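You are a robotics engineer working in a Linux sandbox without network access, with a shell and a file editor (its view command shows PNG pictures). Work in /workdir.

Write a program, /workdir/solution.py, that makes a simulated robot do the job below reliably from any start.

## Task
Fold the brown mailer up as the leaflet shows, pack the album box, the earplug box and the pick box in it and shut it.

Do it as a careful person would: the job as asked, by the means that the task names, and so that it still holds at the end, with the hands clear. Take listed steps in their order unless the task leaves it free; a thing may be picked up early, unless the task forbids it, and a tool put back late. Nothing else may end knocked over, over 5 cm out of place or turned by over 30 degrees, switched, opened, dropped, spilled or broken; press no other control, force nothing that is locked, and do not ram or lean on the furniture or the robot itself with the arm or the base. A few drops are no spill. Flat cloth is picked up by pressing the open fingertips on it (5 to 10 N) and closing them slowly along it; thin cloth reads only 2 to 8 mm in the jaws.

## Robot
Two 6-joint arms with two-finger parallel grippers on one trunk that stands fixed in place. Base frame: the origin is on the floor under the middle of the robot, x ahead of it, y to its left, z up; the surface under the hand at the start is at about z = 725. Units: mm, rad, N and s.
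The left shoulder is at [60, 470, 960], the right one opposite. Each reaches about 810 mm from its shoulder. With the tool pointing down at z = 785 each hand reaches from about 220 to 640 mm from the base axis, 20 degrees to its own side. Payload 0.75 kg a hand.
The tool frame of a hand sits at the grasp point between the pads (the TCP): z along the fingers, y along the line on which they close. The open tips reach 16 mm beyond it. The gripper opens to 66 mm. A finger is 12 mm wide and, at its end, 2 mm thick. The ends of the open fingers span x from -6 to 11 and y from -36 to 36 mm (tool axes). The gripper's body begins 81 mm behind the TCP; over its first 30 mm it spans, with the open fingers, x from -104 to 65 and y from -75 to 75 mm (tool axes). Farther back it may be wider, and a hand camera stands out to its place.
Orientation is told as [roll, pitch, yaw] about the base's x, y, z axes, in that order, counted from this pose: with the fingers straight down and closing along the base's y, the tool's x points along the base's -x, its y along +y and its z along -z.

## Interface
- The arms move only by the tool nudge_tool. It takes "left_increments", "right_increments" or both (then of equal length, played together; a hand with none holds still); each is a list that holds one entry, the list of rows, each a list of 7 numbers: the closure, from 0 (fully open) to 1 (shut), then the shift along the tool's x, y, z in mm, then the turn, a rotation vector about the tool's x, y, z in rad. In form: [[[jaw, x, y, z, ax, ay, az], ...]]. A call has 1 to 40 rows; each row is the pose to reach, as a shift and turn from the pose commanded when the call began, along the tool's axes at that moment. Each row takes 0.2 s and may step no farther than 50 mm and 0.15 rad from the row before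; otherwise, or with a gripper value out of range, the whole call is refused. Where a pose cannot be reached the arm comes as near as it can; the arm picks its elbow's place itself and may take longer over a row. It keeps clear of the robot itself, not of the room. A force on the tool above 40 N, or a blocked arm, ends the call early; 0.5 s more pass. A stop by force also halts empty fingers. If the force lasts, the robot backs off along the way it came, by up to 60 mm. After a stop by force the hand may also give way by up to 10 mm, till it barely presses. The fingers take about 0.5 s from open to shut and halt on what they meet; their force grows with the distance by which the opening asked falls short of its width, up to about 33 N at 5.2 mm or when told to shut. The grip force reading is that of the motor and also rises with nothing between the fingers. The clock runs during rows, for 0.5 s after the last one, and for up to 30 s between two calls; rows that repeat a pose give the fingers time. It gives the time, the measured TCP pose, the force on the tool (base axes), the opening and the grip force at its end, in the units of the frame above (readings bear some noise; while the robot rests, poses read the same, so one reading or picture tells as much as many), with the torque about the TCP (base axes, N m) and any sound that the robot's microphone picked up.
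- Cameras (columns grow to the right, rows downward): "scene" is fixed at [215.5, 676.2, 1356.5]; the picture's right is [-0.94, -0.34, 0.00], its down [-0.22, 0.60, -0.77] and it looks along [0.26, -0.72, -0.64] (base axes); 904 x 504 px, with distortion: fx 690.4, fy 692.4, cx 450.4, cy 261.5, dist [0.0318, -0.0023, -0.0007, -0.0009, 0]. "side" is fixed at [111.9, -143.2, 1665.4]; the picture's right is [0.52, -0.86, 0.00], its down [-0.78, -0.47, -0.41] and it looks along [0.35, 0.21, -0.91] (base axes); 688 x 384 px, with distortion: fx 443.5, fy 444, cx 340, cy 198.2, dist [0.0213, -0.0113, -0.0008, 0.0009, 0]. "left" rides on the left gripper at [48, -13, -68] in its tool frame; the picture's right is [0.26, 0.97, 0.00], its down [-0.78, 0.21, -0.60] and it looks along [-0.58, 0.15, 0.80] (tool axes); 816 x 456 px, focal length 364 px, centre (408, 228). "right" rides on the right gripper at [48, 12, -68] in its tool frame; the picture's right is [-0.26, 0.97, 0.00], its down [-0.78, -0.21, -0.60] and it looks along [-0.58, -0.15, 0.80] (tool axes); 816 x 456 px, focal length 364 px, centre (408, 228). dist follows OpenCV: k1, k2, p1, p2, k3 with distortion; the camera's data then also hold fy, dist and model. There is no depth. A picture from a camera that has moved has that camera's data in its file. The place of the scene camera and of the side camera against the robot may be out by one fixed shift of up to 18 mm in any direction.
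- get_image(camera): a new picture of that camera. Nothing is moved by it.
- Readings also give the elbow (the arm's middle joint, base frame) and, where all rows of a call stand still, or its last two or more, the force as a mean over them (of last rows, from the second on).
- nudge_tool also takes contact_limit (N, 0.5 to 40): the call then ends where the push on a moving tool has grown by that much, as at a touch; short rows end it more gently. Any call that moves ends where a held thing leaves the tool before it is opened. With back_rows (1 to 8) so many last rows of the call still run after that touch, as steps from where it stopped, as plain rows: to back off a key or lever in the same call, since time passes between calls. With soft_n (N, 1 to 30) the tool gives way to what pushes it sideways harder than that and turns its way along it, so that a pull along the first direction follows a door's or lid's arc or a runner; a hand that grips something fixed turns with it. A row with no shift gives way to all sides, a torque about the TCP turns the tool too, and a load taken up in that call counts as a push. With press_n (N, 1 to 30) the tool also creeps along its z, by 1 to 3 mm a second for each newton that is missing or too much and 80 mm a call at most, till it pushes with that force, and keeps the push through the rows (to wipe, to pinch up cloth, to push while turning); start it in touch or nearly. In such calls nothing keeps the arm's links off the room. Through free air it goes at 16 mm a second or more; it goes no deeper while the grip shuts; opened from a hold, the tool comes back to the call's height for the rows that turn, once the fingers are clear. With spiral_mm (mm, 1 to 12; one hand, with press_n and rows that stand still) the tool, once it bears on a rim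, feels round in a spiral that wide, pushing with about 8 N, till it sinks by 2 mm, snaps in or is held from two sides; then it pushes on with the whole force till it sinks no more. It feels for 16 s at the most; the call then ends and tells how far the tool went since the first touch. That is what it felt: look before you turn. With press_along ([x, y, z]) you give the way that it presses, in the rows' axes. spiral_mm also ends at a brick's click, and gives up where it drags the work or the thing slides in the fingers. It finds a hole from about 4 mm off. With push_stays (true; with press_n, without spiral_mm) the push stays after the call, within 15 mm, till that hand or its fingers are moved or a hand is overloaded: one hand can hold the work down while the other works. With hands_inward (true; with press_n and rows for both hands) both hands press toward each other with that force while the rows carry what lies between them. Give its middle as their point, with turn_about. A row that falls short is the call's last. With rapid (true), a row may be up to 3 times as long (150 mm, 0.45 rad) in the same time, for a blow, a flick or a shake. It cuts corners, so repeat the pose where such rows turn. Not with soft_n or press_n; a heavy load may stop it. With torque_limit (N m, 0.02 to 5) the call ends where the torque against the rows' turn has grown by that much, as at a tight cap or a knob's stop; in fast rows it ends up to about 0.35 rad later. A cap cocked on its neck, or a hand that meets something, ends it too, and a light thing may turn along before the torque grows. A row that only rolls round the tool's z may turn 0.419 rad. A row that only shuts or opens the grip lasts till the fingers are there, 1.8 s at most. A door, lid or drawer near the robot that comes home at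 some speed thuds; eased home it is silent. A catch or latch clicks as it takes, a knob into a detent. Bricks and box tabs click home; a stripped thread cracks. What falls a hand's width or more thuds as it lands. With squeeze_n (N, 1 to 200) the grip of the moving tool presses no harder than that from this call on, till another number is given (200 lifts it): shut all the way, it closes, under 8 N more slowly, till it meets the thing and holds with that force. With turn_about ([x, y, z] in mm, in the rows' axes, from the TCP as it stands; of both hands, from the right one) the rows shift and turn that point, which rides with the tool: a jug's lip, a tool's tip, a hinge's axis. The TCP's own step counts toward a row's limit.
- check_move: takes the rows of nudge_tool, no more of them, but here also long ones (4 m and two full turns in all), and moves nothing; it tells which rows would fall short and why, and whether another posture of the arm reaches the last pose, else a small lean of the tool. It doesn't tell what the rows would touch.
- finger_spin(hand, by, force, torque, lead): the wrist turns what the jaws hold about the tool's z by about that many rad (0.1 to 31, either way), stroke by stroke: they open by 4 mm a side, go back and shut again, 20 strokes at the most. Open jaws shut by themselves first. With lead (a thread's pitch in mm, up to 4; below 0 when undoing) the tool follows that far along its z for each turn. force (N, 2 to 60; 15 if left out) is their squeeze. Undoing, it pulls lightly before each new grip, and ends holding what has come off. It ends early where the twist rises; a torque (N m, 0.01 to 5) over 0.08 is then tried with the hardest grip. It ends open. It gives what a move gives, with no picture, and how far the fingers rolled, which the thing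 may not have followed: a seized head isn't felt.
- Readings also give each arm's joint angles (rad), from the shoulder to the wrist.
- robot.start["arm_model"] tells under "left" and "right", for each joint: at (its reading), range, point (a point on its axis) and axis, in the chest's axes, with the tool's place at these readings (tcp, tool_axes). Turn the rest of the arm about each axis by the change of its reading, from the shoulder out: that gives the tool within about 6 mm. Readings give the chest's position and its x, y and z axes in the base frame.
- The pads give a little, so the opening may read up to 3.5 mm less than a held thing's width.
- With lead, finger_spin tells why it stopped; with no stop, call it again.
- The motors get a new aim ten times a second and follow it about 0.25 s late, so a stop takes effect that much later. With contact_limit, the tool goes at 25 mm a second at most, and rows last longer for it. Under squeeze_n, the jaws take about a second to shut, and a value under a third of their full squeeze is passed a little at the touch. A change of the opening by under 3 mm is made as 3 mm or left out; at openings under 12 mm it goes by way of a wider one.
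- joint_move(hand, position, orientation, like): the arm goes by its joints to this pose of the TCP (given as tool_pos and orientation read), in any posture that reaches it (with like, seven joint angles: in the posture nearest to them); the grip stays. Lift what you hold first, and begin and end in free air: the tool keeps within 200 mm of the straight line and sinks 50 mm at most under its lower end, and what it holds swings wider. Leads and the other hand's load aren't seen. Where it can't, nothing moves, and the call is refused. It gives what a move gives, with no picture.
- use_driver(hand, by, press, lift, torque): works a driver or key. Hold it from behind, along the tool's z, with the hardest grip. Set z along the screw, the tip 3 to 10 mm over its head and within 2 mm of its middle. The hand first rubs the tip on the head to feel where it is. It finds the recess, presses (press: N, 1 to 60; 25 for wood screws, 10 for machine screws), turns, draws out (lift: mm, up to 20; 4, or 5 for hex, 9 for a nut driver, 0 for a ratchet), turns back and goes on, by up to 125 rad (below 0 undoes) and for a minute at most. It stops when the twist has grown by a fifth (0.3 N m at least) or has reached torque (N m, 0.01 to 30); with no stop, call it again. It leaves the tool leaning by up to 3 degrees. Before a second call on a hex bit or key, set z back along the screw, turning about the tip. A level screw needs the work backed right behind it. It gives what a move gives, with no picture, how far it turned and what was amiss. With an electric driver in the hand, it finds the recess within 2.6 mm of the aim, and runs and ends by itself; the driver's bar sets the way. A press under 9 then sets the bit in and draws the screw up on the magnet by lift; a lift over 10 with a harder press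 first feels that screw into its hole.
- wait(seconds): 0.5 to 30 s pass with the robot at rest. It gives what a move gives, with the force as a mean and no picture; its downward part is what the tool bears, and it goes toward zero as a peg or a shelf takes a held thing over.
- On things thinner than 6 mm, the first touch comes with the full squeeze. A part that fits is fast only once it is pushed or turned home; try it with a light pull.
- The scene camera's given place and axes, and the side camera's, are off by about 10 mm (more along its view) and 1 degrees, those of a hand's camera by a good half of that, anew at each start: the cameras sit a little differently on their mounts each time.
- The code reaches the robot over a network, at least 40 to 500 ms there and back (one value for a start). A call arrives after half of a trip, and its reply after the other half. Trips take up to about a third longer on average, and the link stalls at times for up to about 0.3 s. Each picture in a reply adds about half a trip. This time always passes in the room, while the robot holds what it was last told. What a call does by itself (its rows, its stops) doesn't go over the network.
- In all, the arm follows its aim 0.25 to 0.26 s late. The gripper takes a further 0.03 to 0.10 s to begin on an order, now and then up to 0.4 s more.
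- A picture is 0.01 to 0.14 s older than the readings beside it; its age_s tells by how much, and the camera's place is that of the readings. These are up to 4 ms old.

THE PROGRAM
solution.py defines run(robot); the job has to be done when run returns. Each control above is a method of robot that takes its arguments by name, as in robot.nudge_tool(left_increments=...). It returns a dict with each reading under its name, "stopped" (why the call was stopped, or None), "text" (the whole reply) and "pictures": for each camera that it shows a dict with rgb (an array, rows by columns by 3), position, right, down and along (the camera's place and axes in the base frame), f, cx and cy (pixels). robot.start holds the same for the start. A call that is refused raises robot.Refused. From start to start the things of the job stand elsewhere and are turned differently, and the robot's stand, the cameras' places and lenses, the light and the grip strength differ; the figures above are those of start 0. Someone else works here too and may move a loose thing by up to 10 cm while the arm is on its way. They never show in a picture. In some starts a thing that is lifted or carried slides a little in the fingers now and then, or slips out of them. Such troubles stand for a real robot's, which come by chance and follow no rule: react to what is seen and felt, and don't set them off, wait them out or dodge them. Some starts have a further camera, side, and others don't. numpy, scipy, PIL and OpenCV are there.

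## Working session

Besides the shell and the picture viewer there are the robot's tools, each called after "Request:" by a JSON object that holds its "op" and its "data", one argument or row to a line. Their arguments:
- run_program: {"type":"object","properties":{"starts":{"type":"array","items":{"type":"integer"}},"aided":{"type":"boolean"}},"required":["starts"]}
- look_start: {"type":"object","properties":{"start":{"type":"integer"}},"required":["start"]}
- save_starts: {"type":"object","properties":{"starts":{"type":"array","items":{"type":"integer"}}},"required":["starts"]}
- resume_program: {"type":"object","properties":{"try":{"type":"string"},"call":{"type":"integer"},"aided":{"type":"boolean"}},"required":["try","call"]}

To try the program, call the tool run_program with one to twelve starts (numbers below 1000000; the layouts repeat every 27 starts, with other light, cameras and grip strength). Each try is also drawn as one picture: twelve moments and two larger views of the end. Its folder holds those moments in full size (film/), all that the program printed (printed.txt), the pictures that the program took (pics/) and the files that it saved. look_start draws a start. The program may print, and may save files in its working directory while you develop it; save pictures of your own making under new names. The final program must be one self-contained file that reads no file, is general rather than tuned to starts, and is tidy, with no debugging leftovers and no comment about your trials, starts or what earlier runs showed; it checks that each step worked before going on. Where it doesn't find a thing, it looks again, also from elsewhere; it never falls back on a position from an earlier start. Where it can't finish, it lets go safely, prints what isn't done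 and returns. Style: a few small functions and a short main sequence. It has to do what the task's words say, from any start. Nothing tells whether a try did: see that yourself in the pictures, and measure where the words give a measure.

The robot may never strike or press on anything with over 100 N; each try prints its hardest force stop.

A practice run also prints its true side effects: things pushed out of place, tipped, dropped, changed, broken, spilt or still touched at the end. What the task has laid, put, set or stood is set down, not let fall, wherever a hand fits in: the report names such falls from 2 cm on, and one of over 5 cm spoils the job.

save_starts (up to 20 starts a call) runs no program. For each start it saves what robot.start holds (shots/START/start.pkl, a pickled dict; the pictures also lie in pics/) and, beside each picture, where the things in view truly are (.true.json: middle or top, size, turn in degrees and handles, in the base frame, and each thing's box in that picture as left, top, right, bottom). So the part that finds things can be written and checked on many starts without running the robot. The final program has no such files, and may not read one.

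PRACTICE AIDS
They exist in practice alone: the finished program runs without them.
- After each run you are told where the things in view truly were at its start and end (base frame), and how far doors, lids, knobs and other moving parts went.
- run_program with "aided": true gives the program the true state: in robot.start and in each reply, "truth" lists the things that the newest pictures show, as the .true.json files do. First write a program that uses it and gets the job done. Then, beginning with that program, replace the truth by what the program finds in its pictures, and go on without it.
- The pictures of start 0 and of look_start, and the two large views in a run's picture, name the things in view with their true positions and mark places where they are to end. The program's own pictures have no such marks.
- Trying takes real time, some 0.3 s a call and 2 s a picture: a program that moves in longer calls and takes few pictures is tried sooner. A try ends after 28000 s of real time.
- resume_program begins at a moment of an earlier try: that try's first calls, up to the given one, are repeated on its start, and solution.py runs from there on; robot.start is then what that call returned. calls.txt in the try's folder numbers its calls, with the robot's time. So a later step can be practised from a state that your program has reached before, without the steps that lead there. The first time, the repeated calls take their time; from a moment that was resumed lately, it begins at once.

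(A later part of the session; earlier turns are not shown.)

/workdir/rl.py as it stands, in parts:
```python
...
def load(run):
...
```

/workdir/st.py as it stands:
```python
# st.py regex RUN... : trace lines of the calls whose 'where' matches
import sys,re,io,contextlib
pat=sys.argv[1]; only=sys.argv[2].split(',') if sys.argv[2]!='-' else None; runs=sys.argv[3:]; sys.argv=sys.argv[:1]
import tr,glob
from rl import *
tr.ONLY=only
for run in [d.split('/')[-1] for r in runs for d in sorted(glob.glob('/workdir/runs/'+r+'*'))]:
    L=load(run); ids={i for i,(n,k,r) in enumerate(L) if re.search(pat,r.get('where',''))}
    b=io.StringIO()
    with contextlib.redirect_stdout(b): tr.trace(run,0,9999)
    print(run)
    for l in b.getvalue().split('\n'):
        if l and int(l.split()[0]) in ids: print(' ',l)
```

```bash
cd /workdir; python3 st.py 'stand_walls/(overfold|press_side)' 'front,back,fe,be,lid' 049_start6 049_start10 049_start12 049_start8 049_start14 049_start0 049_start2 049_start3 049_start5 049_start13| cut -c1-200
```

```text
049_start6
  224 travel r(29,-189,94.9)(-32,-189,95.2)F(-0,1,-1) |M360,-1,-2 Lbe=26 Lfe=22
  225 press r(32,-145,9.6)(-29,-144,9.5)F(1,-1,2) |M360,-1,-2 back=58 Lfe=22 front=53
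  226 press r(34,-144,5.1)(-28,-144,5.1)F(-2,-6,24) |M360,-1,-3 back=58 Lfe=22 front=53
  227 travel l(71,204,120.5)F(-2,0,-1) |M361,-1,-3 back=58 Lbe=26
  228 overfold l(94,65,71.4)F(-8,5,2) |M361,-1,-3 back=59 lid=16 Lbe=26
  229 overfold l(39,1,44.7)F(13,-8,-1) |M332,6,8 t2 back=111 lid=16 Lbe=25 front=53
  230 overfold l(55,-8,2.8)F(10,-3,1) |M293,6,21 back=87 lid=16 Lbe=23 front=53
  231 overfold l(182,151,130.9)F(6,-1,-3) |M293,6,21 back=59 Lbe=23 front=53
  236 travel l(9,298,118.1)F(7,-1,-4) |M293,6,21 back=59 lid=16 front=53
049_start10
  209 travel r(31,-189,95.2)(-33,-189,95.4)F(-0,0,1) |M357,-1,0 Lbe=15 Lfe=22
  210 press r(30,-144,9.0)(-34,-144,9.2)F(-1,-1,2) |M357,-1,0 back=66 front=53 Lfe=22
  211 press r(30,-144,4.7)(-34,-144,4.7)F(-6,-6,26) |M357,-1,0 back=66 front=53 Lfe=22
  212 travel l(76,202,121.0)F(-2,0,1) |M357,-1,0 back=66 Lbe=15
  213 overfold l(96,63,71.0)F(-4,3,2) |M357,-1,0 back=67 Lbe=15
  214 overfold l(11,18,42.9)F(-0,7,4) |M357,-1,0 Rbe=-2 back=136 front=53
  215 overfold l(0,17,28.2)F(6,6,18) |M357,-1,0 Rbe=-43 back=153 Lbe=-43 front=53
  216 overfold l(42,214,130.5)F(3,-0,-3) |M357,-1,0 Rbe=-20 back=88 Lbe=-20
  221 travel l(-112,70,148.2)F(-1,2,0) |M358,-1,0 Rbe=-20 back=88 front=52 Lfe=21
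  222 overfold l(-116,10,37.2)F(-3,6,2) |M358,-1,0 Rbe=-20 back=88 front=52 Lfe=21
  223 overfold l(-12,11,41.4)F(-7,6,3) |M360,-1,-1 Rbe=-20 back=88 Rfe=-3 Lbe=-20 front=137
  224 overfold l(-7,9,31.1)F(1,-2,3) |M371,-2,-4 Rbe=-20 back=86 Rfe=-25 Lbe=-20 front=146 Lfe=-26 STOP
  246 travel r(31,-189,95.1)(-33,-189,95.2)F(0,0,-0) |M367,2,-3 Rbe=-20 Rfe=-9 Lbe=-20 Lfe=-3
  247 press r(30,-143,8.6)(-34,-143,8.5)F(-4,-1,2) |M367,2,-3 Rbe=-20 back=83 Rfe=-9 front=82 Lfe=-3
  248 press r(31,-143,5.0)(-33,-143,5.0)F(-4,-3,23) |M367,3,-3 Rbe=-20 back=83 Rfe=-9 front=82 Lfe=-3
049_start12
  206 travel r(30,-190,93.7)(-34,-189,94.0)F(1,1,-0) |M358,-1,0 Lbe=17 Lfe=25
  207 press r(28,-143,8.0)(-36,-143,8.5)F(0,0,1) |M358,-1,0 back=65 front=53 Lfe=25
  208 press r(29,-143,6.6)(-34,-143,6.1)F(-4,-2,23) |M359,-1,0 back=65 front=53 Lfe=25
  209 travel l(75,202,121.3)F(-5,0,1) |M359,-1,0 back=65 Lbe=17
  210 overfold l(95,63,71.3)F(-1,1,1) |M359,-1,0 back=66 Lbe=17
  211 overfold l(6,14,45.7)F(3,1,3) |M359,-1,0 Rbe=-2 back=136 front=53
  212 overfold l(-6,13,29.0)F(5,4,16) |M359,-1,0 Rbe=-49 back=155 Lbe=-49 front=52
  213 overfold l(42,212,130.5)F(7,-1,-3) |M359,-1,0 Rbe=-23 back=89 Lbe=-22
  218 travel l(-114,74,147.2)F(-2,5,-1) |M359,-1,0 Rbe=-23 back=89 front=51 Lfe=20
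  219 overfold l(-114,14,37.5)F(1,-1,1) |M359,-1,0 Rbe=-23 back=89 front=51 Lfe=20
  220 overfold l(-17,13,41.2)F(-6,3,4) |M363,-1,-1 Rbe=-23 back=88 Lbe=-22 front=135 Lfe=2
  221 overfold l(-8,12,31.7)F(-0,2,5) |M371,-1,-4 Rbe=-23 back=87 Rfe=-23 Lbe=-22 front=146 Lfe=-24 STOP
  263 travel r(29,-189,95.1)(-35,-189,95.1)F(-0,-0,1) |M361,0,-1 Rbe=-23 Rfe=-8 Lbe=-22 Lfe=-3
  264 press r(28,-144,10.3)(-36,-143,10.3)F(-2,-2,1) |M361,0,-1 Rbe=-23 back=83 Rfe=-8 front=80 Lfe=-3
  265 press r(28,-144,6.5)(-35,-144,5.6)F(-3,-3,25) |M362,1,-1 Rbe=-23 back=83 Rfe=-8 front=80 Lfe=-3
049_start8
  205 travel r(29,-189,94.6)(-32,-189,94.7)F(2,1,0) |M363,7,-2 Lbe=16 Lfe=25
  206 press r(30,-142,10.5)(-32,-142,10.3)F(0,0,1) |M363,7,-2 back=65 front=53 Lfe=25
  207 press r(30,-143,6.3)(-31,-144,6.1)F(-5,-5,28) |M363,7,-2 back=65 front=53 Lfe=25
  208 travel l(74,202,120.9)F(-2,1,0) |M363,7,-2 back=65 Lbe=16
  209 overfold l(94,63,70.8)F(-8,6,3) |M363,7,-2 back=67 Lbe=16
  210 overfold l(10,16,45.7)F(1,4,-1) |M363,7,-2 Rbe=-2 back=136 front=53
  211 overfold l(-1,14,29.5)F(7,3,17) |M363,7,-2 Rbe=-48 back=154 front=51 Lbe=-48
  212 overfold l(41,214,130.3)F(7,-3,-3) |M363,7,-2 Rbe=-23 back=89 Lbe=-23
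  217 travel l(-112,72,147.3)F(-1,3,-0) |M364,7,-2 Rbe=-23 back=89 front=50 Lfe=21
  218 overfold l(-114,10,37.7)F(-1,1,1) |M364,7,-2 Rbe=-23 back=89 front=50 Lfe=21
  219 overfold l(-14,11,40.6)F(-7,7,3) |M366,8,-3 Rbe=-23 Rfe=-2 back=89 front=136 Lbe=-23
  220 overfold l(-7,10,32.8)F(-2,2,5) |M376,7,-6 Rbe=-23 Rfe=-25 back=87 front=147 Lbe=-23 Lfe=-26 STOP
  252 travel r(31,-189,93.9)(-31,-189,94.0)F(2,2,0) |M362,2,-1 Rbe=-23 Rfe=-8 Lbe=-23 Lfe=-3
  253 press r(31,-142,9.9)(-32,-143,9.7)F(-2,-0,2) |M362,2,-1 Rbe=-23 Rfe=-8 back=84 front=82 Lfe=-3
  254 press r(30,-142,6.4)(-32,-143,6.1)F(-3,-2,26) |M364,3,-1 Rbe=-23 Rfe=-8 back=84 front=82 Lfe=-3
049_start14
  246 travel r(32,-188,94.8)(-32,-189,95.0)F(2,1,2) |M365,1,-1 Lbe=16 Lfe=26
  247 press r(32,-143,9.5)(-32,-144,9.6)F(-1,1,2) |M365,1,-1 front=52 back=64 Lfe=26
  248 press r(32,-143,7.3)(-32,-144,7.2)F(-6,-6,30) |M366,1,-1 front=52 back=64 Lfe=26
  249 travel l(72,204,120.0)F(-4,1,0) |M366,1,-1 Lbe=16 back=64
  250 overfold l(95,64,69.7)F(6,-3,-2) |M366,1,-1 Lbe=16 back=66
  251 overfold l(9,18,45.8)F(0,5,0) |M366,1,-1 Rbe=-2 front=52 back=136
  252 overfold l(-4,16,28.8)F(6,5,18) |M366,1,-1 Rbe=-49 Lbe=-50 front=50 back=155
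  253 overfold l(39,213,131.9)F(2,-2,-1) |M366,1,-1 Rbe=-24 Lbe=-24 back=89
  258 travel l(-113,68,147.7)F(-2,1,-0) |M366,1,-1 Rbe=-24 front=50 back=89 Lfe=21
  259 overfold l(-115,10,38.5)F(0,1,1) |M366,1,-1 Rbe=-24 front=50 back=89 Lfe=21
  260 overfold l(-17,11,38.7)F(-7,6,3) |M368,2,-2 Rbe=-24 Lbe=-24 front=135 back=89 Lfe=3
  261 overfold l(-9,10,30.1)F(-1,1,5) |M378,1,-5 Rfe=-24 Rbe=-24 Lbe=-24 front=147 back=87 Lfe=-24 STOP
  293 travel r(32,-189,94.0)(-32,-189,94.4)F(2,1,0) |M365,-1,0 Rfe=-8 Rbe=-24 Lbe=-24 Lfe=-3
  294 press r(31,-144,9.9)(-33,-144,9.8)F(-3,-2,1) |M365,-1,0 Rfe=-8 Rbe=-24 front=81 back=84 Lfe=-3
  295 press r(32,-144,6.9)(-32,-144,6.8)F(-6,-5,27) |M366,0,0 Rfe=-8 Rbe=-24 front=81 back=84 Lfe=-3
049_start0
  239 travel r(30,-188,94.1)(-34,-187,94.5)F(-1,-0,-1) |M356,-9,-2 Lbe=18 Lfe=23
  240 press r(31,-143,9.2)(-33,-142,9.1)F(-2,-1,-1) |M356,-9,-2 back=65 Lfe=23 front=52
  241 press r(31,-143,5.9)(-33,-143,5.8)F(-7,-8,30) |M356,-9,-2 back=65 Lfe=23 front=52
  242 travel l(76,204,121.8)F(-4,1,-0) |M356,-9,-2 Lbe=18 back=65
  243 overfold l(95,64,71.2)F(-8,4,2) |M357,-9,-2 Lbe=18 back=66 lid=5
  244 overfold l(9,15,46.6)F(10,-5,-1) |M357,-9,-2 Rbe=-2 back=136 front=51 lid=5
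  245 overfold l(-4,14,28.9)F(5,4,17) |M357,-8,-2 Lbe=-49 Rbe=-49 back=155 front=49 lid=4
  246 overfold l(43,214,130.8)F(5,-2,-3) |M357,-8,-2 Lbe=-22 Rbe=-24 back=90
  251 travel l(-110,72,147.5)F(-2,3,-0) |M357,-8,-2 Rbe=-24 back=90 Lfe=19 front=47
  252 overfold l(-112,12,37.5)F(-2,2,1) |M357,-8,-2 Rbe=-24 back=90 Lfe=19 front=47 lid=3
  253 overfold l(-9,11,41.9)F(-5,2,4) |M360,-8,-3 Lbe=-22 Rfe=-2 Rbe=-24 back=89 front=136 lid=3
  254 overfold l(6,11,21.9)F(-5,3,18) |M364,-9,-5 Lbe=-22 Rfe=-68 Rbe=-24 back=88 Lfe=-68 front=161 lid=3
  255 overfold l(-94,127,133.2)F(2,-2,-1) |M364,-9,-5 Rfe=-33 Rbe=-24 back=88 Lfe=-33 front=91
049_start2
  224 travel r(31,-188,95.1)(-33,-188,95.3)F(-2,-1,0) |M368,1,-1 Lbe=15 Lfe=23
  225 press r(33,-141,10.6)(-31,-141,10.5)F(-0,-0,3) |M368,1,-1 back=65 front=52 Lfe=23
  226 press r(32,-142,7.1)(-31,-142,6.7)F(-5,-5,27) |M369,1,-1 back=65 front=52 Lfe=23
  227 travel l(75,203,121.4)F(2,0,0) |M369,1,-1 back=65 Lbe=15
  228 overfold l(94,65,72.8)F(-9,2,2) |M369,1,-1 back=67 Lbe=15
  229 overfold l(7,15,48.2)F(-2,5,0) |M369,1,-1 back=134 front=52 Lbe=3
  230 overfold l(-7,14,28.1)F(6,4,17) |M369,1,-1 Rbe=-47 back=154 front=52 Lbe=-47
  231 overfold l(40,214,131.0)F(4,-2,-2) |M369,1,-1 Rbe=-22 back=89 Lbe=-22
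  236 travel l(-111,70,147.1)F(-2,2,-0) |M369,2,-1 Rbe=-22 back=89 front=51 Lfe=21
  237 overfold l(-113,13,37.2)F(-2,5,2) |M369,2,-1 Rbe=-22 back=89 front=51 Lfe=21
  238 overfold l(-17,10,39.1)F(-8,5,3) |M374,3,-2 Rbe=-22 back=88 front=134 Lfe=3
  239 overfold l(-3,9,21.0)F(-8,5,20) |M382,2,-5 Rbe=-22 Rfe=-58 back=87 front=158 Lbe=-22 Lfe=-58
  240 overfold l(-104,124,133.4)F(-2,-0,-2) |M382,2,-5 Rbe=-22 Rfe=-28 back=87 front=89 Lfe=-28
049_start3
  239 travel r(31,-188,94.3)(-34,-188,94.6)F(0,1,1) |M363,-6,-1 Lfe=23 Lbe=19
  240 press r(30,-141,8.8)(-34,-141,9.1)F(-1,1,1) |M363,-6,-1 Lfe=23 front=52 back=64
  241 press r(31,-141,6.0)(-33,-141,5.8)F(-4,-3,25) |M364,-6,-1 Lfe=23 front=52 back=64
  242 travel l(74,207,120.2)F(-2,-0,0) |M364,-6,-1 Lbe=19 back=64
  243 overfold l(95,65,70.1)F(-2,1,2) |M364,-6,-1 Lbe=19 back=65 lid=5
  244 overfold l(8,14,47.9)F(10,-6,-1) |M364,-6,-1 front=52 back=136 Rbe=-2 lid=6
  245 overfold l(-4,14,28.5)F(4,5,16) |M364,-6,-1 Lbe=-53 front=47 back=156 Rbe=-53 lid=4
  246 overfold l(42,215,130.9)F(4,-2,-2) |M364,-6,-1 Lbe=-26 back=90 Rbe=-26
  251 travel l(-111,75,146.4)F(-0,4,0) |M364,-6,-1 Lfe=18 front=45 back=90 Rbe=-26
  252 overfold l(-113,13,36.7)F(-2,2,1) |M364,-6,-1 Lfe=18 front=45 back=90 Rbe=-26 lid=4
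  253 overfold l(-14,12,40.2)F(-7,6,3) |M366,-5,-2 Lfe=2 front=135 back=90 Rbe=-26 lid=4
  254 overfold l(0,12,21.8)F(-5,3,19) |M374,-6,-4 Lfe=-62 Lbe=-26 front=159 back=89 Rbe=-26 Rfe=-62 lid=4
  255 overfold l(-97,127,132.4)F(3,-5,-1) |M374,-6,-4 Lfe=-31 front=90 back=89 Rbe=-26 Rfe=-31
049_start5
  205 travel r(32,-190,95.4)(-32,-190,95.5)F(1,0,2) |M363,2,-2 Lbe=16 Lfe=25
  206 press r(30,-145,8.9)(-34,-145,9.2)F(-3,-1,1) |M363,2,-2 back=65 Lfe=25 front=52
  207 press r(32,-144,5.0)(-32,-144,5.4)F(-5,-3,25) |M363,3,-2 back=65 Lfe=25 front=52
  208 travel l(75,203,120.8)F(-3,0,0) |M363,3,-2 back=65 Lbe=16
  209 overfold l(94,62,71.1)F(-8,4,2) |M363,3,-2 back=66 lid=2 Lbe=16
  210 overfold l(8,16,46.8)F(1,4,-1) |M363,3,-2 back=135 lid=3 front=52
  211 overfold l(-5,14,28.1)F(5,5,19) |M363,3,-2 Rbe=-48 back=154 lid=2 Lbe=-48 front=51
  212 overfold l(42,213,130.8)F(6,-1,-2) |M363,3,-2 Rbe=-22 back=89 Lbe=-22
  217 travel l(-112,69,147.2)F(-2,3,-0) |M363,3,-2 Rbe=-22 back=89 Lfe=21 front=50
  218 overfold l(-114,11,37.2)F(-3,6,1) |M363,3,-2 Rbe=-22 back=89 Lfe=21 front=50
  219 overfold l(-12,8,41.3)F(-5,2,2) |M366,3,-3 Rbe=-22 back=88 Lbe=-22 front=136 Rfe=-2
  220 overfold l(0,7,21.6)F(-4,2,18) |M372,2,-5 Rbe=-22 back=87 Lbe=-22 Lfe=-65 front=160 Rfe=-65
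  221 overfold l(-97,124,132.8)F(2,-6,-1) |M372,2,-5 Rbe=-22 back=87 Lfe=-32 front=90 Rfe=-32
049_start13
  202 travel r(28,-191,92.9)(-37,-191,93.4)F(-1,0,1) |M367,6,-1 Lbe=20 Lfe=24
  203 press r(29,-143,11.1)(-36,-143,11.1)F(-0,-1,2) |M367,6,-1 front=52 Lfe=24 back=63
  204 press r(30,-143,8.5)(-34,-143,8.1)F(-6,-5,26) |M367,7,-1 front=52 Lfe=24 back=63
  205 travel l(75,201,120.9)F(-2,1,0) |M367,7,-1 front=52 Lbe=20
  206 overfold l(92,61,70.8)F(-10,4,3) |M368,7,-1 Lbe=20 back=64 lid=7
  207 overfold l(8,14,46.4)F(4,2,-1) |M367,7,-1 front=52 back=135 lid=8
  208 overfold l(-5,11,29.0)F(6,3,18) |M367,7,-1 Rbe=-49 front=48 Lbe=-49 back=155 lid=6
  209 overfold l(41,211,130.4)F(6,-2,-2) |M367,7,-1 Rbe=-24 Lbe=-23 back=90
  214 travel l(-113,72,146.4)F(-1,3,0) |M368,7,-1 Rbe=-24 front=45 Lfe=19 back=90
  215 overfold l(-115,14,36.0)F(-2,6,2) |M368,7,-1 Rbe=-24 front=45 Lfe=19 back=90 lid=5
  216 overfold l(-15,10,41.0)F(-9,8,3) |M371,8,-2 Rfe=-2 Rbe=-24 front=137 Lbe=-23 back=90 lid=5
  217 overfold l(-1,8,22.8)F(-8,5,20) |M378,7,-4 Rfe=-68 Rbe=-24 front=161 Lbe=-23 Lfe=-68 back=89 lid=5
  218 overfold l(-100,125,131.3)F(2,-4,-1) |M378,7,-4 Rfe=-34 Rbe=-24 front=91 Lfe=-34 back=89
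```

```bash
cd /workdir; ls runs/049_start6/pics | wc -l; python3 st.py 'raise_lid/(swing|press_side)|stand_walls' 'front,back,fe,be,lid' 049_start6 | cut -c1-200; python3 - <<'EOF'
from rl import *
L=load('049_start6')
for i in range(226,236): print(i,L[i][0],{c:p.get('file','')[-22:] for c,p in L[i][2].get('pictures',{}).items()})
EOF
cat mont.py | head -30
```

```text
200
049_start6
  176 travel r(33,-189,94.9)(-29,-189,95.3)F(-1,-0,0) |M356,-2,-1 Lbe=28
  177 press r(32,-143,11.0)(-30,-144,11.1)F(-3,-2,2) |M356,-2,-1 back=32
  178 press r(32,-143,5.2)(-31,-144,5.3)F(-4,-5,25) |M356,-2,-1 back=32
  179 travel l(139,182,134.5)(107,170,154.3)F(-2,0,1) |M356,-2,-1 back=32 Lbe=28
  180 swing_lid l(214,55,82.5)(181,43,102.3)F(-2,1,-1) |M356,-2,-1 back=32 Lbe=28
  181 swing_lid l(-78,52,131.9)(-118,53,129.1)F(3,0,3) |M356,-2,-1 t3 lid=36
  182 swing_lid l(52,190,170.8)(12,191,170.1)F(4,-1,-1) |M356,-1,-1 back=59 Lbe=26
  224 travel r(29,-189,94.9)(-32,-189,95.2)F(-0,1,-1) |M360,-1,-2 Lbe=26 Lfe=22
  225 press r(32,-145,9.6)(-29,-144,9.5)F(1,-1,2) |M360,-1,-2 back=58 Lfe=22 front=53
  226 press r(34,-144,5.1)(-28,-144,5.1)F(-2,-6,24) |M360,-1,-3 back=58 Lfe=22 front=53
  227 travel l(71,204,120.5)F(-2,0,-1) |M361,-1,-3 back=58 Lbe=26
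  228 overfold l(94,65,71.4)F(-8,5,2) |M361,-1,-3 back=59 lid=16 Lbe=26
  229 overfold l(39,1,44.7)F(13,-8,-1) |M332,6,8 t2 back=111 lid=16 Lbe=25 front=53
  230 overfold l(55,-8,2.8)F(10,-3,1) |M293,6,21 back=87 lid=16 Lbe=23 front=53
  231 overfold l(182,151,130.9)F(6,-1,-3) |M293,6,21 back=59 Lbe=23 front=53
  232 travel l(146,134,164.5)(85,160,164.4)F(4,-3,0) |M293,6,21 back=59 lid=16 Lbe=23
  236 travel l(9,298,118.1)F(7,-1,-4) |M293,6,21 back=59 lid=16 front=53
  248 travel l(42,280,124.7)(-11,255,104.3)F(1,-2,2) r(95,-66,102.5)(36,-85,107.8)F(-6,-5,0) |M293,6,21 t3 back=54 lid=16
  260 travel l(29,192,92.6)(-33,191,93.0)F(2,-0,-1) r(33,-187,94.8)(-29,-187,94.9)F(2,1,0) |M293,5,21 Lbe=23 Lfe=22
  261 press l(32,180,84.4)(-29,178,84.3)F(2,5,8) r(31,-159,55.0)(-31,-160,55.6)F(-4,-3,2) |M293,5,21 Lbe=23 Lfe=22
  273 travel l(30,194,91.9)(-32,192,91.9)F(2,-1,-2) r(33,-186,94.9)(-29,-188,94.9)F(1,1,0) |M293,5,21 Lbe=23 Lfe=22
  274 press l(33,176,82.9)(-29,173,83.0)F(1,6,7) r(33,-158,54.0)(-30,-159,54.3)F(-4,-3,2) |M293,5,21 Lbe=23 Lfe=22
226 nudge_tool {}
227 nudge_tool {}
228 nudge_tool {}
229 nudge_tool {}
230 nudge_tool {}
231 nudge_tool {}
232 nudge_tool {}
233 get_image {'scene': 'rt6/pics/269_scene.png'}
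234 get_image {'side': 'art6/pics/270_side.png'}
235 get_image {'left': 'art6/pics/271_left.png'}
import sys,glob,cv2,numpy as np
# usage: mont.py out cols width files...
out,cols,w=sys.argv[1],int(sys.argv[2]),int(sys.argv[3]); ims=[]
for f in sys.argv[4:]:
    im=cv2.imread(f); h=int(w*0.559)
    im=cv2.resize(im,(w,h),interpolation=cv2.INTER_AREA); cv2.putText(im,f.split('/')[-1][:-4],(3,16),0,0.55,(0,0,255),2); ims.append(im)
while len(ims)%cols: ims.append(ims[0]*0)
cv2.imwrite(out,np.vstack([np.hstack(ims[i:i+cols]) for i in range(0,len(ims),cols)]))
```

```bash
cd /workdir; python3 st.py 'raise_lid/swing_lid$' 'front,back,lid' 048 049 | cut -c1-200 | awk '/^0/{n=0;print;next}{n++; if(n>=2)print}'; python3 st.py 'stand_walls/overfold$' 'front,back,lid' 048 | cut -c1-200
```

```text
048_start1
  144 swing_lid l(-80,54,130.5)(-119,55,127.6)F(2,-1,3) |M363,-5,-1 lid=10
  145 swing_lid l(54,190,169.6)(15,191,169.1)F(3,-0,-1) |M363,-4,-1 back=67
048_start11
  160 swing_lid l(-82,50,130.3)(-122,52,127.4)F(2,-0,1) |M366,-5,0 lid=11
  161 swing_lid l(53,192,168.3)(13,193,167.8)F(1,-1,-2) |M366,-5,0 back=68
048_start16
  164 swing_lid l(-82,50,130.8)(-121,51,128.0)F(3,0,4) |M363,2,0 lid=9
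  165 swing_lid l(53,189,168.5)(13,189,167.9)F(4,-0,-2) |M363,2,0 back=67
048_start21
  144 swing_lid l(-80,52,131.3)(-119,53,128.6)F(3,0,3) |M363,3,1 back=132 lid=9
  145 swing_lid l(51,191,168.5)(12,190,168.1)F(4,-1,-1) |M363,3,0 back=67
048_start25
  164 swing_lid l(-80,53,132.1)(-120,55,129.2)F(2,-0,4) |M366,7,0 lid=9
  165 swing_lid l(54,191,168.0)(14,191,167.4)F(6,-2,-2) |M366,7,0 back=67
048_start4
  178 swing_lid l(-80,49,133.0)(-121,51,130.0)F(2,-2,3) |M368,3,0 t2 back=130 lid=11
  179 swing_lid l(54,189,168.4)(13,189,167.8)F(2,-1,-2) |M368,3,0 back=66
048_start7
  144 swing_lid l(-81,53,132.0)(-122,55,128.8)F(0,-1,3) |M363,-2,-1 back=132 lid=9
  145 swing_lid l(55,192,169.1)(14,193,168.3)F(4,-2,-1) |M363,-2,-1 back=67
048_start9
  179 swing_lid l(-83,50,133.0)(-124,51,130.0)F(2,-1,2) |M361,-6,-1 t2 back=129 lid=13
  180 swing_lid l(49,193,169.4)(8,193,168.8)F(3,-1,-2) |M361,-6,-1 back=66
049_start0
  181 swing_lid l(-79,53,132.2)(-119,55,129.2)F(2,0,3) |M355,-9,-2 t2 back=130 lid=13
  182 swing_lid l(55,193,169.0)(15,194,168.2)F(3,-1,-2) |M355,-9,-2 back=66
049_start10
  166 swing_lid l(-80,51,132.4)(-119,53,129.4)F(1,0,3) |M358,0,0 back=131 lid=9
  167 swing_lid l(55,190,168.8)(16,191,168.2)F(4,-2,-3) |M358,0,0 back=67
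049_start12
  163 swing_lid l(-81,51,132.8)(-122,53,129.7)F(2,-2,2) |M355,-1,1 back=131 lid=9
  164 swing_lid l(54,189,169.8)(13,190,169.1)F(3,-1,-2) |M355,-1,1 back=66
049_start13
  159 swing_lid l(-83,52,131.1)(-123,54,128.3)F(1,-0,3) |M363,4,0 t2 back=128 lid=17
  160 swing_lid l(50,190,169.5)(10,190,169.1)F(4,-1,-1) |M363,5,0 back=65
049_start14
  171 swing_lid l(-79,50,131.7)(-119,52,128.9)F(2,-0,2) |M364,0,0 lid=9
  172 swing_lid l(52,189,168.5)(12,189,167.9)F(2,-2,-2) |M364,0,0 back=66
049_start2
  166 swing_lid l(-80,53,132.0)(-120,55,129.2)F(2,0,3) |M366,-1,0 back=131 lid=9
  167 swing_lid l(56,190,169.1)(16,191,168.4)F(2,-1,-2) |M366,-1,0 back=67
049_start3
  166 swing_lid l(-81,51,132.8)(-120,53,130.0)F(1,-1,3) |M362,-7,-1 t2 back=129 lid=14
  167 swing_lid l(53,191,168.2)(15,192,167.8)F(1,-1,-2) |M362,-7,-1 back=65
049_start5
  147 swing_lid l(-80,54,130.0)(-119,56,127.4)F(3,1,3) |M360,3,0 back=131 lid=10
  148 swing_lid l(57,190,169.0)(18,191,168.3)F(5,-1,-3) |M360,3,0 back=66
049_start6
  181 swing_lid l(-78,52,131.9)(-118,53,129.1)F(3,0,3) |M356,-2,-1 t3 lid=36
  182 swing_lid l(52,190,170.8)(12,191,170.1)F(4,-1,-1) |M356,-1,-1 back=59
049_start8
  147 swing_lid l(-81,51,132.4)(-121,53,129.5)F(2,-2,4) |M359,5,0 back=131 lid=9
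  148 swing_lid l(53,190,168.6)(13,191,168.0)F(2,-2,-2) |M359,5,0 back=67
048_start1
  206 overfold l(95,65,70.4)F(-6,4,2) |M365,-4,-1 back=67
  207 overfold l(7,14,48.0)F(2,1,0) |M365,-4,-1 lid=2 back=135 front=52
  208 overfold l(-7,11,28.4)F(6,3,17) |M365,-3,-1 lid=2 back=155 front=51
  209 overfold l(42,213,130.9)F(6,-2,-3) |M365,-3,-1 back=90
  215 overfold l(-113,10,37.1)F(-1,1,1) |M365,-3,-1 back=90 front=49
  216 overfold l(-12,11,39.6)F(-7,6,3) |M366,-3,-1 back=89 front=136
  217 overfold l(3,10,20.9)F(-5,4,19) |M373,-4,-3 back=88 front=161
  218 overfold l(-94,126,133.6)F(1,-3,-1) |M373,-4,-3 back=88 front=91
048_start11
  232 overfold l(93,63,70.2)F(-7,4,1) |M361,-4,-1 lid=3 back=67
  233 overfold l(9,18,45.0)F(5,1,-1) |M361,-4,-1 front=53 lid=3 back=136
  234 overfold l(-3,15,27.5)F(5,5,19) |M360,-4,-1 front=50 lid=2 back=156
  235 overfold l(37,214,130.0)F(2,-1,-1) |M361,-4,-1 back=91
  241 overfold l(-115,11,37.8)F(-0,2,-0) |M361,-4,-1 front=46 back=91
  242 overfold l(-17,8,40.9)F(-7,6,2) |M363,-3,-2 front=134 back=90
  243 overfold l(-3,9,21.7)F(-7,6,22) |M371,-4,-4 front=158 back=88
  244 overfold l(-99,125,132.7)F(0,-0,-2) |M370,-4,-4 front=90 back=88
048_start16
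  211 overfold l(94,64,74.0)F(-8,5,3) |M365,1,0 back=67
  212 overfold l(9,20,42.6)F(6,1,-1) |M365,1,0 front=53 back=136
  213 overfold l(-2,17,27.3)F(6,6,18) |M364,1,0 front=52 back=154
  214 overfold l(38,214,129.9)F(7,-1,-3) |M365,1,0 back=89
  220 overfold l(-117,11,38.8)F(-3,6,1) |M365,1,0 front=52 back=89
  221 overfold l(-19,6,40.6)F(-6,2,3) |M370,2,-1 front=133 back=88
  222 overfold l(-6,6,23.5)F(-8,5,20) |M377,1,-3 front=155 back=88
  223 overfold l(-102,123,133.2)F(3,-4,-0) |M377,1,-3 front=88 back=88
048_start21
  206 overfold l(95,64,70.9)F(-8,4,2) |M368,5,-1 back=67
  207 overfold l(10,15,44.7)F(10,-3,-2) |M368,5,-1 front=52 back=136
  208 overfold l(-3,13,28.1)F(6,3,18) |M368,5,-1 front=51 back=153
  209 overfold l(42,213,130.8)F(3,-1,-2) |M368,5,-1 back=88
  215 overfold l(-113,10,38.1)F(-0,0,0) |M368,5,-1 front=50 back=88
  216 overfold l(-14,9,40.6)F(-8,6,3) |M371,6,-2 front=136 back=88
  217 overfold l(3,8,21.4)F(-4,2,18) |M377,5,-4 front=160 back=87
  218 overfold l(-97,123,132.5)F(3,-5,-1) |M377,5,-4 front=91 back=87
048_start25
  211 overfold l(94,63,70.4)F(-7,4,2) |M373,10,-2 back=67
  212 overfold l(10,16,46.0)F(2,5,0) |M373,10,-2 back=136 front=52
  213 overfold l(-2,14,29.8)F(5,4,19) |M373,10,-1 back=155 front=51
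  214 overfold l(43,212,129.7)F(2,-2,-2) |M373,10,-1 back=89
  220 overfold l(-114,11,37.6)F(-1,2,1) |M373,10,-2 back=89 front=50
  221 overfold l(-16,13,39.2)F(-8,8,4) |M375,10,-2 back=89 front=136
  222 overfold l(-8,10,31.6)F(-1,0,4) |M385,9,-5 back=87 front=147 STOP
048_start4
  240 overfold l(95,63,70.5)F(-4,3,2) |M371,2,-1 back=66 lid=2
  241 overfold l(9,14,46.4)F(10,-5,-2) |M371,2,-1 back=136 lid=3 front=52
  242 overfold l(-2,13,28.7)F(7,1,16) |M371,2,-1 back=154 lid=3 front=51
  243 overfold l(43,213,130.2)F(4,-1,-2) |M371,2,-1 back=89
  249 overfold l(-114,10,36.6)F(-0,2,2) |M372,3,-1 back=89 front=50
  250 overfold l(-15,9,39.5)F(-7,6,4) |M375,3,-2 back=89 front=136
  251 overfold l(0,8,22.2)F(-6,6,20) |M381,2,-4 back=87 front=159
  252 overfold l(-99,125,132.5)F(-0,0,-1) |M381,2,-4 back=87 front=90
048_start7
  206 overfold l(96,66,70.8)F(-9,5,2) |M364,-4,-2 back=67
  207 overfold l(7,14,47.6)F(-2,5,0) |M364,-3,-2 back=135 front=52 lid=2
  208 overfold l(-7,12,27.6)F(6,4,17) |M364,-3,-2 back=155 front=50 lid=2
  209 overfold l(42,214,129.6)F(3,-1,-2) |M364,-3,-2 back=90
  215 overfold l(-114,12,37.3)F(-2,7,0) |M365,-3,-2 back=90 front=49
  216 overfold l(-10,12,40.5)F(-8,6,4) |M366,-3,-2 back=89 front=136
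  217 overfold l(2,10,19.8)F(-5,4,19) |M373,-4,-5 back=87 front=161
  218 overfold l(-96,125,133.0)F(2,-5,-1) |M373,-4,-5 back=87 front=91
048_start9
  271 overfold l(94,65,71.6)F(-7,3,2) |M362,-6,-1 back=65 lid=5
  272 overfold l(10,19,42.8)F(-2,8,5) |M362,-6,-1 front=52 back=136 lid=5
  273 overfold l(-1,16,28.7)F(6,4,16) |M362,-6,-1 front=51 back=154 lid=5
  274 overfold l(36,214,131.4)F(2,-1,-1) |M362,-6,-1 back=89
  280 overfold l(-114,10,38.7)F(-1,4,2) |M362,-6,-1 front=50 back=89 lid=3
  281 overfold l(-16,10,41.0)F(-7,6,3) |M365,-6,-2 front=136 back=89 lid=3
  282 overfold l(-2,10,22.6)F(-7,4,19) |M374,-8,-5 front=158 back=86 lid=3
  283 overfold l(-102,125,133.2)F(3,-5,-1) |M374,-8,-4 front=90 back=86
```

```bash
cd /workdir; ls runs/049_start6/film; python3 mont.py pics/m.png 2 700 runs/049_start6/pics/269_scene.png runs/049_start6/pics/270_side.png runs/049_start6/pics/271_left.png $(ls runs/049_start6/pics/25*_scene.png | tail -1)
```

```text
00_0s.png
01_46s.png
02_90s.png
03_123s.png
04_170s.png
05_232s.png
06_296s.png
07_375s.png
08_460s.png
09_526s.png
10_596s.png
11_678s.png
```

View /workdir/pics/m.png

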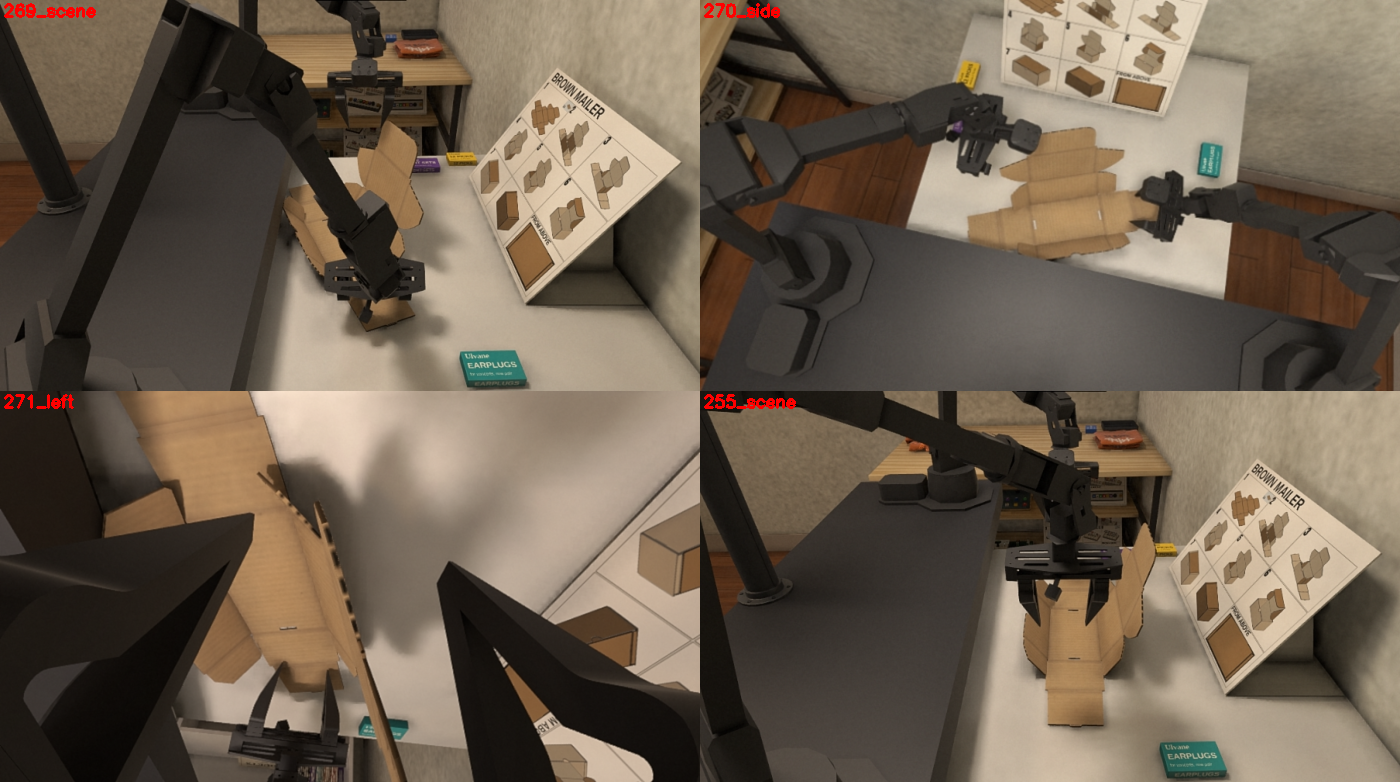

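```bash
cd /workdir; python3 tr.py 049_start14 194 206 fe,front | cut -c1-170;  python3 tr.py 049_start14 328 340 front | cut -c1-170; python3 an3.py 049_start13 | grep -E "fold_ears|retire" | cut -c1-200; python3 st.py 'fold_ears/fold_ear$' 'back,be' 049_start13 | cut -c1-170
```

```text
198 travel r(-59,-74,94.9)(-105,-74,95.0)F(-1,-1,1) |M364,-1,0 
199 press r(-59,-30,9.3)(-105,-30,9.2)F(-1,-2,1) |M364,-1,0 Lfe=4
200 press r(-57,-30,5.1)(-104,-30,5.0)F(-2,-9,21) |M364,0,0 Lfe=4
201 travel l(-81,144,60.4)(-80,108,77.0)F(2,-2,0) |M364,0,0 Lfe=4
202 prise_ear l(-82,131,6.5)(-82,95,23.0)F(-2,2,0) |M364,0,0 Lfe=4
203 prise_ear l(-84,124,2.1)(-84,89,18.6)F(1,-5,-2) |M365,0,0 Lfe=5 STOP
204 back_off l(-80,130,2.9)(-80,83,25.3)F(2,-3,-5) |M365,0,0 Lfe=5
205 back_off l(-81,196,134.9)(-81,149,157.5)F(2,-2,-3) |M365,0,0 Lfe=5
206 jump l(-83,195,130.8)(-82,147,153.2)F(-3,2,1) |M365,0,0 Lfe=5
332 travel l(-26,108,119.4)(-76,108,119.3)F(-0,-1,-0) |M377,1,-1 front=81
333 grip_front l(-26,36,49.8)(-75,35,49.7)F(-2,3,1) |M377,1,-1 front=81
334 grip_front l(-49,35,49.2)F(-1,1,2) |M375,2,0 front=90 STOP
335 back_off l(-40,34,52.7)(-57,34,52.7)F(2,-1,-4) |M376,2,0 front=84
336 back_off l(-41,100,146.7)(-58,100,146.5)F(2,-3,-1) |M377,3,-1 front=81
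337 jump l(-42,101,143.1)(-60,101,143.0)F(-1,2,1) |M377,3,-1 front=81
338 back_off r(11,-190,161.4)(-55,-191,161.8)F(-1,-0,1) |M377,3,-1 front=81
339 back_off r(14,-228,162.3)(-52,-230,162.4)F(3,4,-1) |M377,3,-1 front=81
340 jump r(13,-229,162.1)(-53,-230,162.5)F(0,-1,-2) |M377,3,-1 front=81
235 ['fold_ears'] l M371,2,1 e[-0.9, -0.3, -0.2] front=90/90 back=86/89 lid=5/- Lfe=-34/-35 Lbe=?/-25 Rfe=-34/-34 Rbe=-24/-26 
243 ['fold_ears'] l M371,1,1 e[-0.8, -0.3, -0.2] front=90/90 back=86/90 lid=5/- Lfe=85/75 Lbe=?/-25 Rfe=-34/-33 Rbe=-24/-24 
251 ['fold_ears'] l M371,1,1 e[-0.8, 0.3, -0.3] front=91/90 back=74/78 lid=6/- Lfe=85/75 Lbe=82/74 Rfe=-34/-33 Rbe=-24/-27 
258 ['fold_ears'] lr M372,1,1 e[0.2, -0.5, -0.6] front=?/89 back=?/78 Lfe=85/75 Lbe=82/87 Rfe=-34/-32 Rbe=-24/-25 
265 ['fold_ears'] r M372,0,0 e[-0.8, -1.1, -0.2] front=91/90 back=75/78 lid=6/- Lfe=85/75 Lbe=82/93 Rfe=-34/-31 Rbe=?/-28 
273 ['fold_ears'] r M372,0,0 e[-0.3, -0.5, -0.1] front=91/90 back=75/78 lid=6/- Lfe=85/75 Lbe=82/93 Rfe=86/75 Rbe=?/-27 
281 ['fold_ears'] r M372,0,0 e[0.2, 0.4, -0.1] front=91/90 back=68/72 lid=5/- Lfe=85/75 Lbe=82/92 Rfe=86/75 Rbe=80/31 
289 ['fold_ears'] r M373,0,0 e[-0.6, 0.3, -0.2] front=91/90 back=68/72 lid=5/- Lfe=85/75 Lbe=82/93 Rfe=86/75 Rbe=84/33 
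300 ['retire'] lr M373,0,0 e[-0.8, 0.4, 0.2] front=?/91 back=?/72 Lfe=85/75 Lbe=82/90 Rfe=86/75 Rbe=84/37 
307 ['fold_ears'] l M371,0,0 e[0.9, 0.5, 0.4] front=92/92 back=69/73 lid=5/- Lfe=85/75 Lbe=82/88 Rfe=86/75 Rbe=84/37 
314 ['fold_ears'] lr M375,1,0 e[0.1, 0.0, -0.4] front=?/90 back=?/73 Lfe=85/75 Lbe=82/88 Rfe=86/75 Rbe=84/36 
321 ['fold_ears'] r M376,2,0 e[0.2, 0.4, 0.2] front=89/88 back=70/74 lid=5/- Lfe=85/75 Lbe=82/88 Rfe=86/75 Rbe=84/37 
329 ['fold_ears'] r M376,3,0 e[-0.1, 0.0, -0.1] front=89/88 back=70/73 lid=5/- Lfe=85/75 Lbe=82/88 Rfe=86/75 Rbe=86/88 
336 ['fold_ears'] lr M375,3,1 e[0.1, 0.1, -0.8] front=?/90 back=?/73 Lfe=85/75 Lbe=82/86 Rfe=86/75 Rbe=86/88 
049_start13
  237 fold_ear l(-88,91,34.6)F(-2,4,3) |M371,2,1 Rbe=-24 back=86
  238 fold_ear l(-28,53,33.4)F(-2,4,2) |M371,1,1 Rbe=-24 Lbe=-23 back=86
  239 fold_ear l(-23,212,88.8)F(2,-1,-3) |M371,1,1 Rbe=-24 back=86
  245 fold_ear l(89,93,24.4)F(-2,4,3) |M371,1,1 Rbe=-24 Lbe=-23 back=86
  246 fold_ear l(33,52,30.5)F(-4,4,2) |M371,1,1 Rbe=-24 Lbe=146 back=74
  247 fold_ear l(19,210,82.6)F(1,-1,-5) |M371,1,1 Rbe=-24 back=74
  267 fold_ear r(-87,-91,34.8)F(-1,-1,2) |M372,0,0 Lbe=82 back=75
  268 fold_ear r(-27,-55,33.2)F(-1,-3,2) |M372,0,0 Rbe=-24 Lbe=82 back=75
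  269 fold_ear r(-24,-213,88.9)F(3,1,-3) |M372,0,0 Lbe=82 back=75
  275 fold_ear r(95,-101,25.0)F(-3,-5,4) |M372,0,0 Rbe=-33 Lbe=82 back=79
  276 fold_ear r(34,-54,31.0)F(-5,-5,4) |M372,0,0 Rbe=143 Lbe=82 back=68
  277 fold_ear r(21,-212,84.3)F(3,1,-2) |M372,0,0 Lbe=82 back=68
  283 fold_ear r(85,-90,23.8)F(0,-0,0) |M373,0,0 Rbe=80 Lbe=82 back=68
  284 fold_ear r(34,-54,30.5)F(-5,-4,3) |M373,0,0 Rbe=144 Lbe=82 back=68
  285 fold_ear r(20,-212,83.5)F(2,2,-4) |M373,0,0 Lbe=82 back=68
  323 fold_ear r(88,-91,23.7)F(-1,-0,1) |M376,3,0 Rbe=84 Lbe=82 back=70
  324 fold_ear r(34,-54,32.2)F(-4,-2,3) |M376,3,0 Rbe=144 Lbe=82 back=70
  325 fold_ear r(22,-212,83.9)F(2,1,-4) |M376,3,0 Lbe=82 back=70
```

```bash
cd /workdir; cat vw.py; cat ear.py; python3 vw.py 049_start13:281; ls runs/049_start13/pics | head -3
```

```text
# vw.py RUN:call ... : views of an inspect with the fitted model and the evidence
from rl import *
ims=[]
for a in sys.argv[1:]:
    run,i=a.split(':'); i=int(i); L=load(run); c=[c for t,c in L[i][2]['notes'] if t=='inspect'][0]
    b=body_at(L,c['after']); V=views_of(L,b,c['first'],i)
    for v in V.values():
        v.focus('mailer'); S=[placed(b.mailer,folded(b.angles,p,s)) for p,s in SOLIDS.items()]
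        ims+=[draw(v,S),draw(v,S,(255,255,255),evid(v))]
grid(ims,2,'vw',640)
# refits the inspects that follow fold_ear; also with the prior set as if the op had been done when it had not
from rl import *
import multiprocessing as mp
def one(d):
    L=load(d.split('/')[-1]); o=[]
    for i,c in notes(L,'inspect'):
        w=L[c['first']-1][2].get('where','')
        if 'fold_ears' not in w or len(c['args'][0])!=1: continue
        b=body_at(L,c['before']); V=views_of(L,b,c['first'],i); cr=list(c['args'][1]) if len(c['args'])>1 else []
        s=SIDE[c['args'][0][0]]; tag=''
        if not cr: cr=[('front ear',s),('back ear',s)]; tag='!'; b.angles.update({k:75 for k in cr})
        share,pose,ang=fit_mailer(b,list(V.values()),cr)
        for k in cr: o.append(f"{tag}{short(k)}={round(c['truth'][k]['now'])}/{round(ang[k])}")
        o.append(f's{share:.2f}')
    return d[-8:]+' '+' '.join(o)
if __name__=='__main__':
    for l in mp.Pool(2).map(one,[d for r in sys.argv[1:] for d in sorted(glob.glob('/workdir/runs/'+r+'*'))]): print(l)
000_left.json
000_left.png
000_right.json
```

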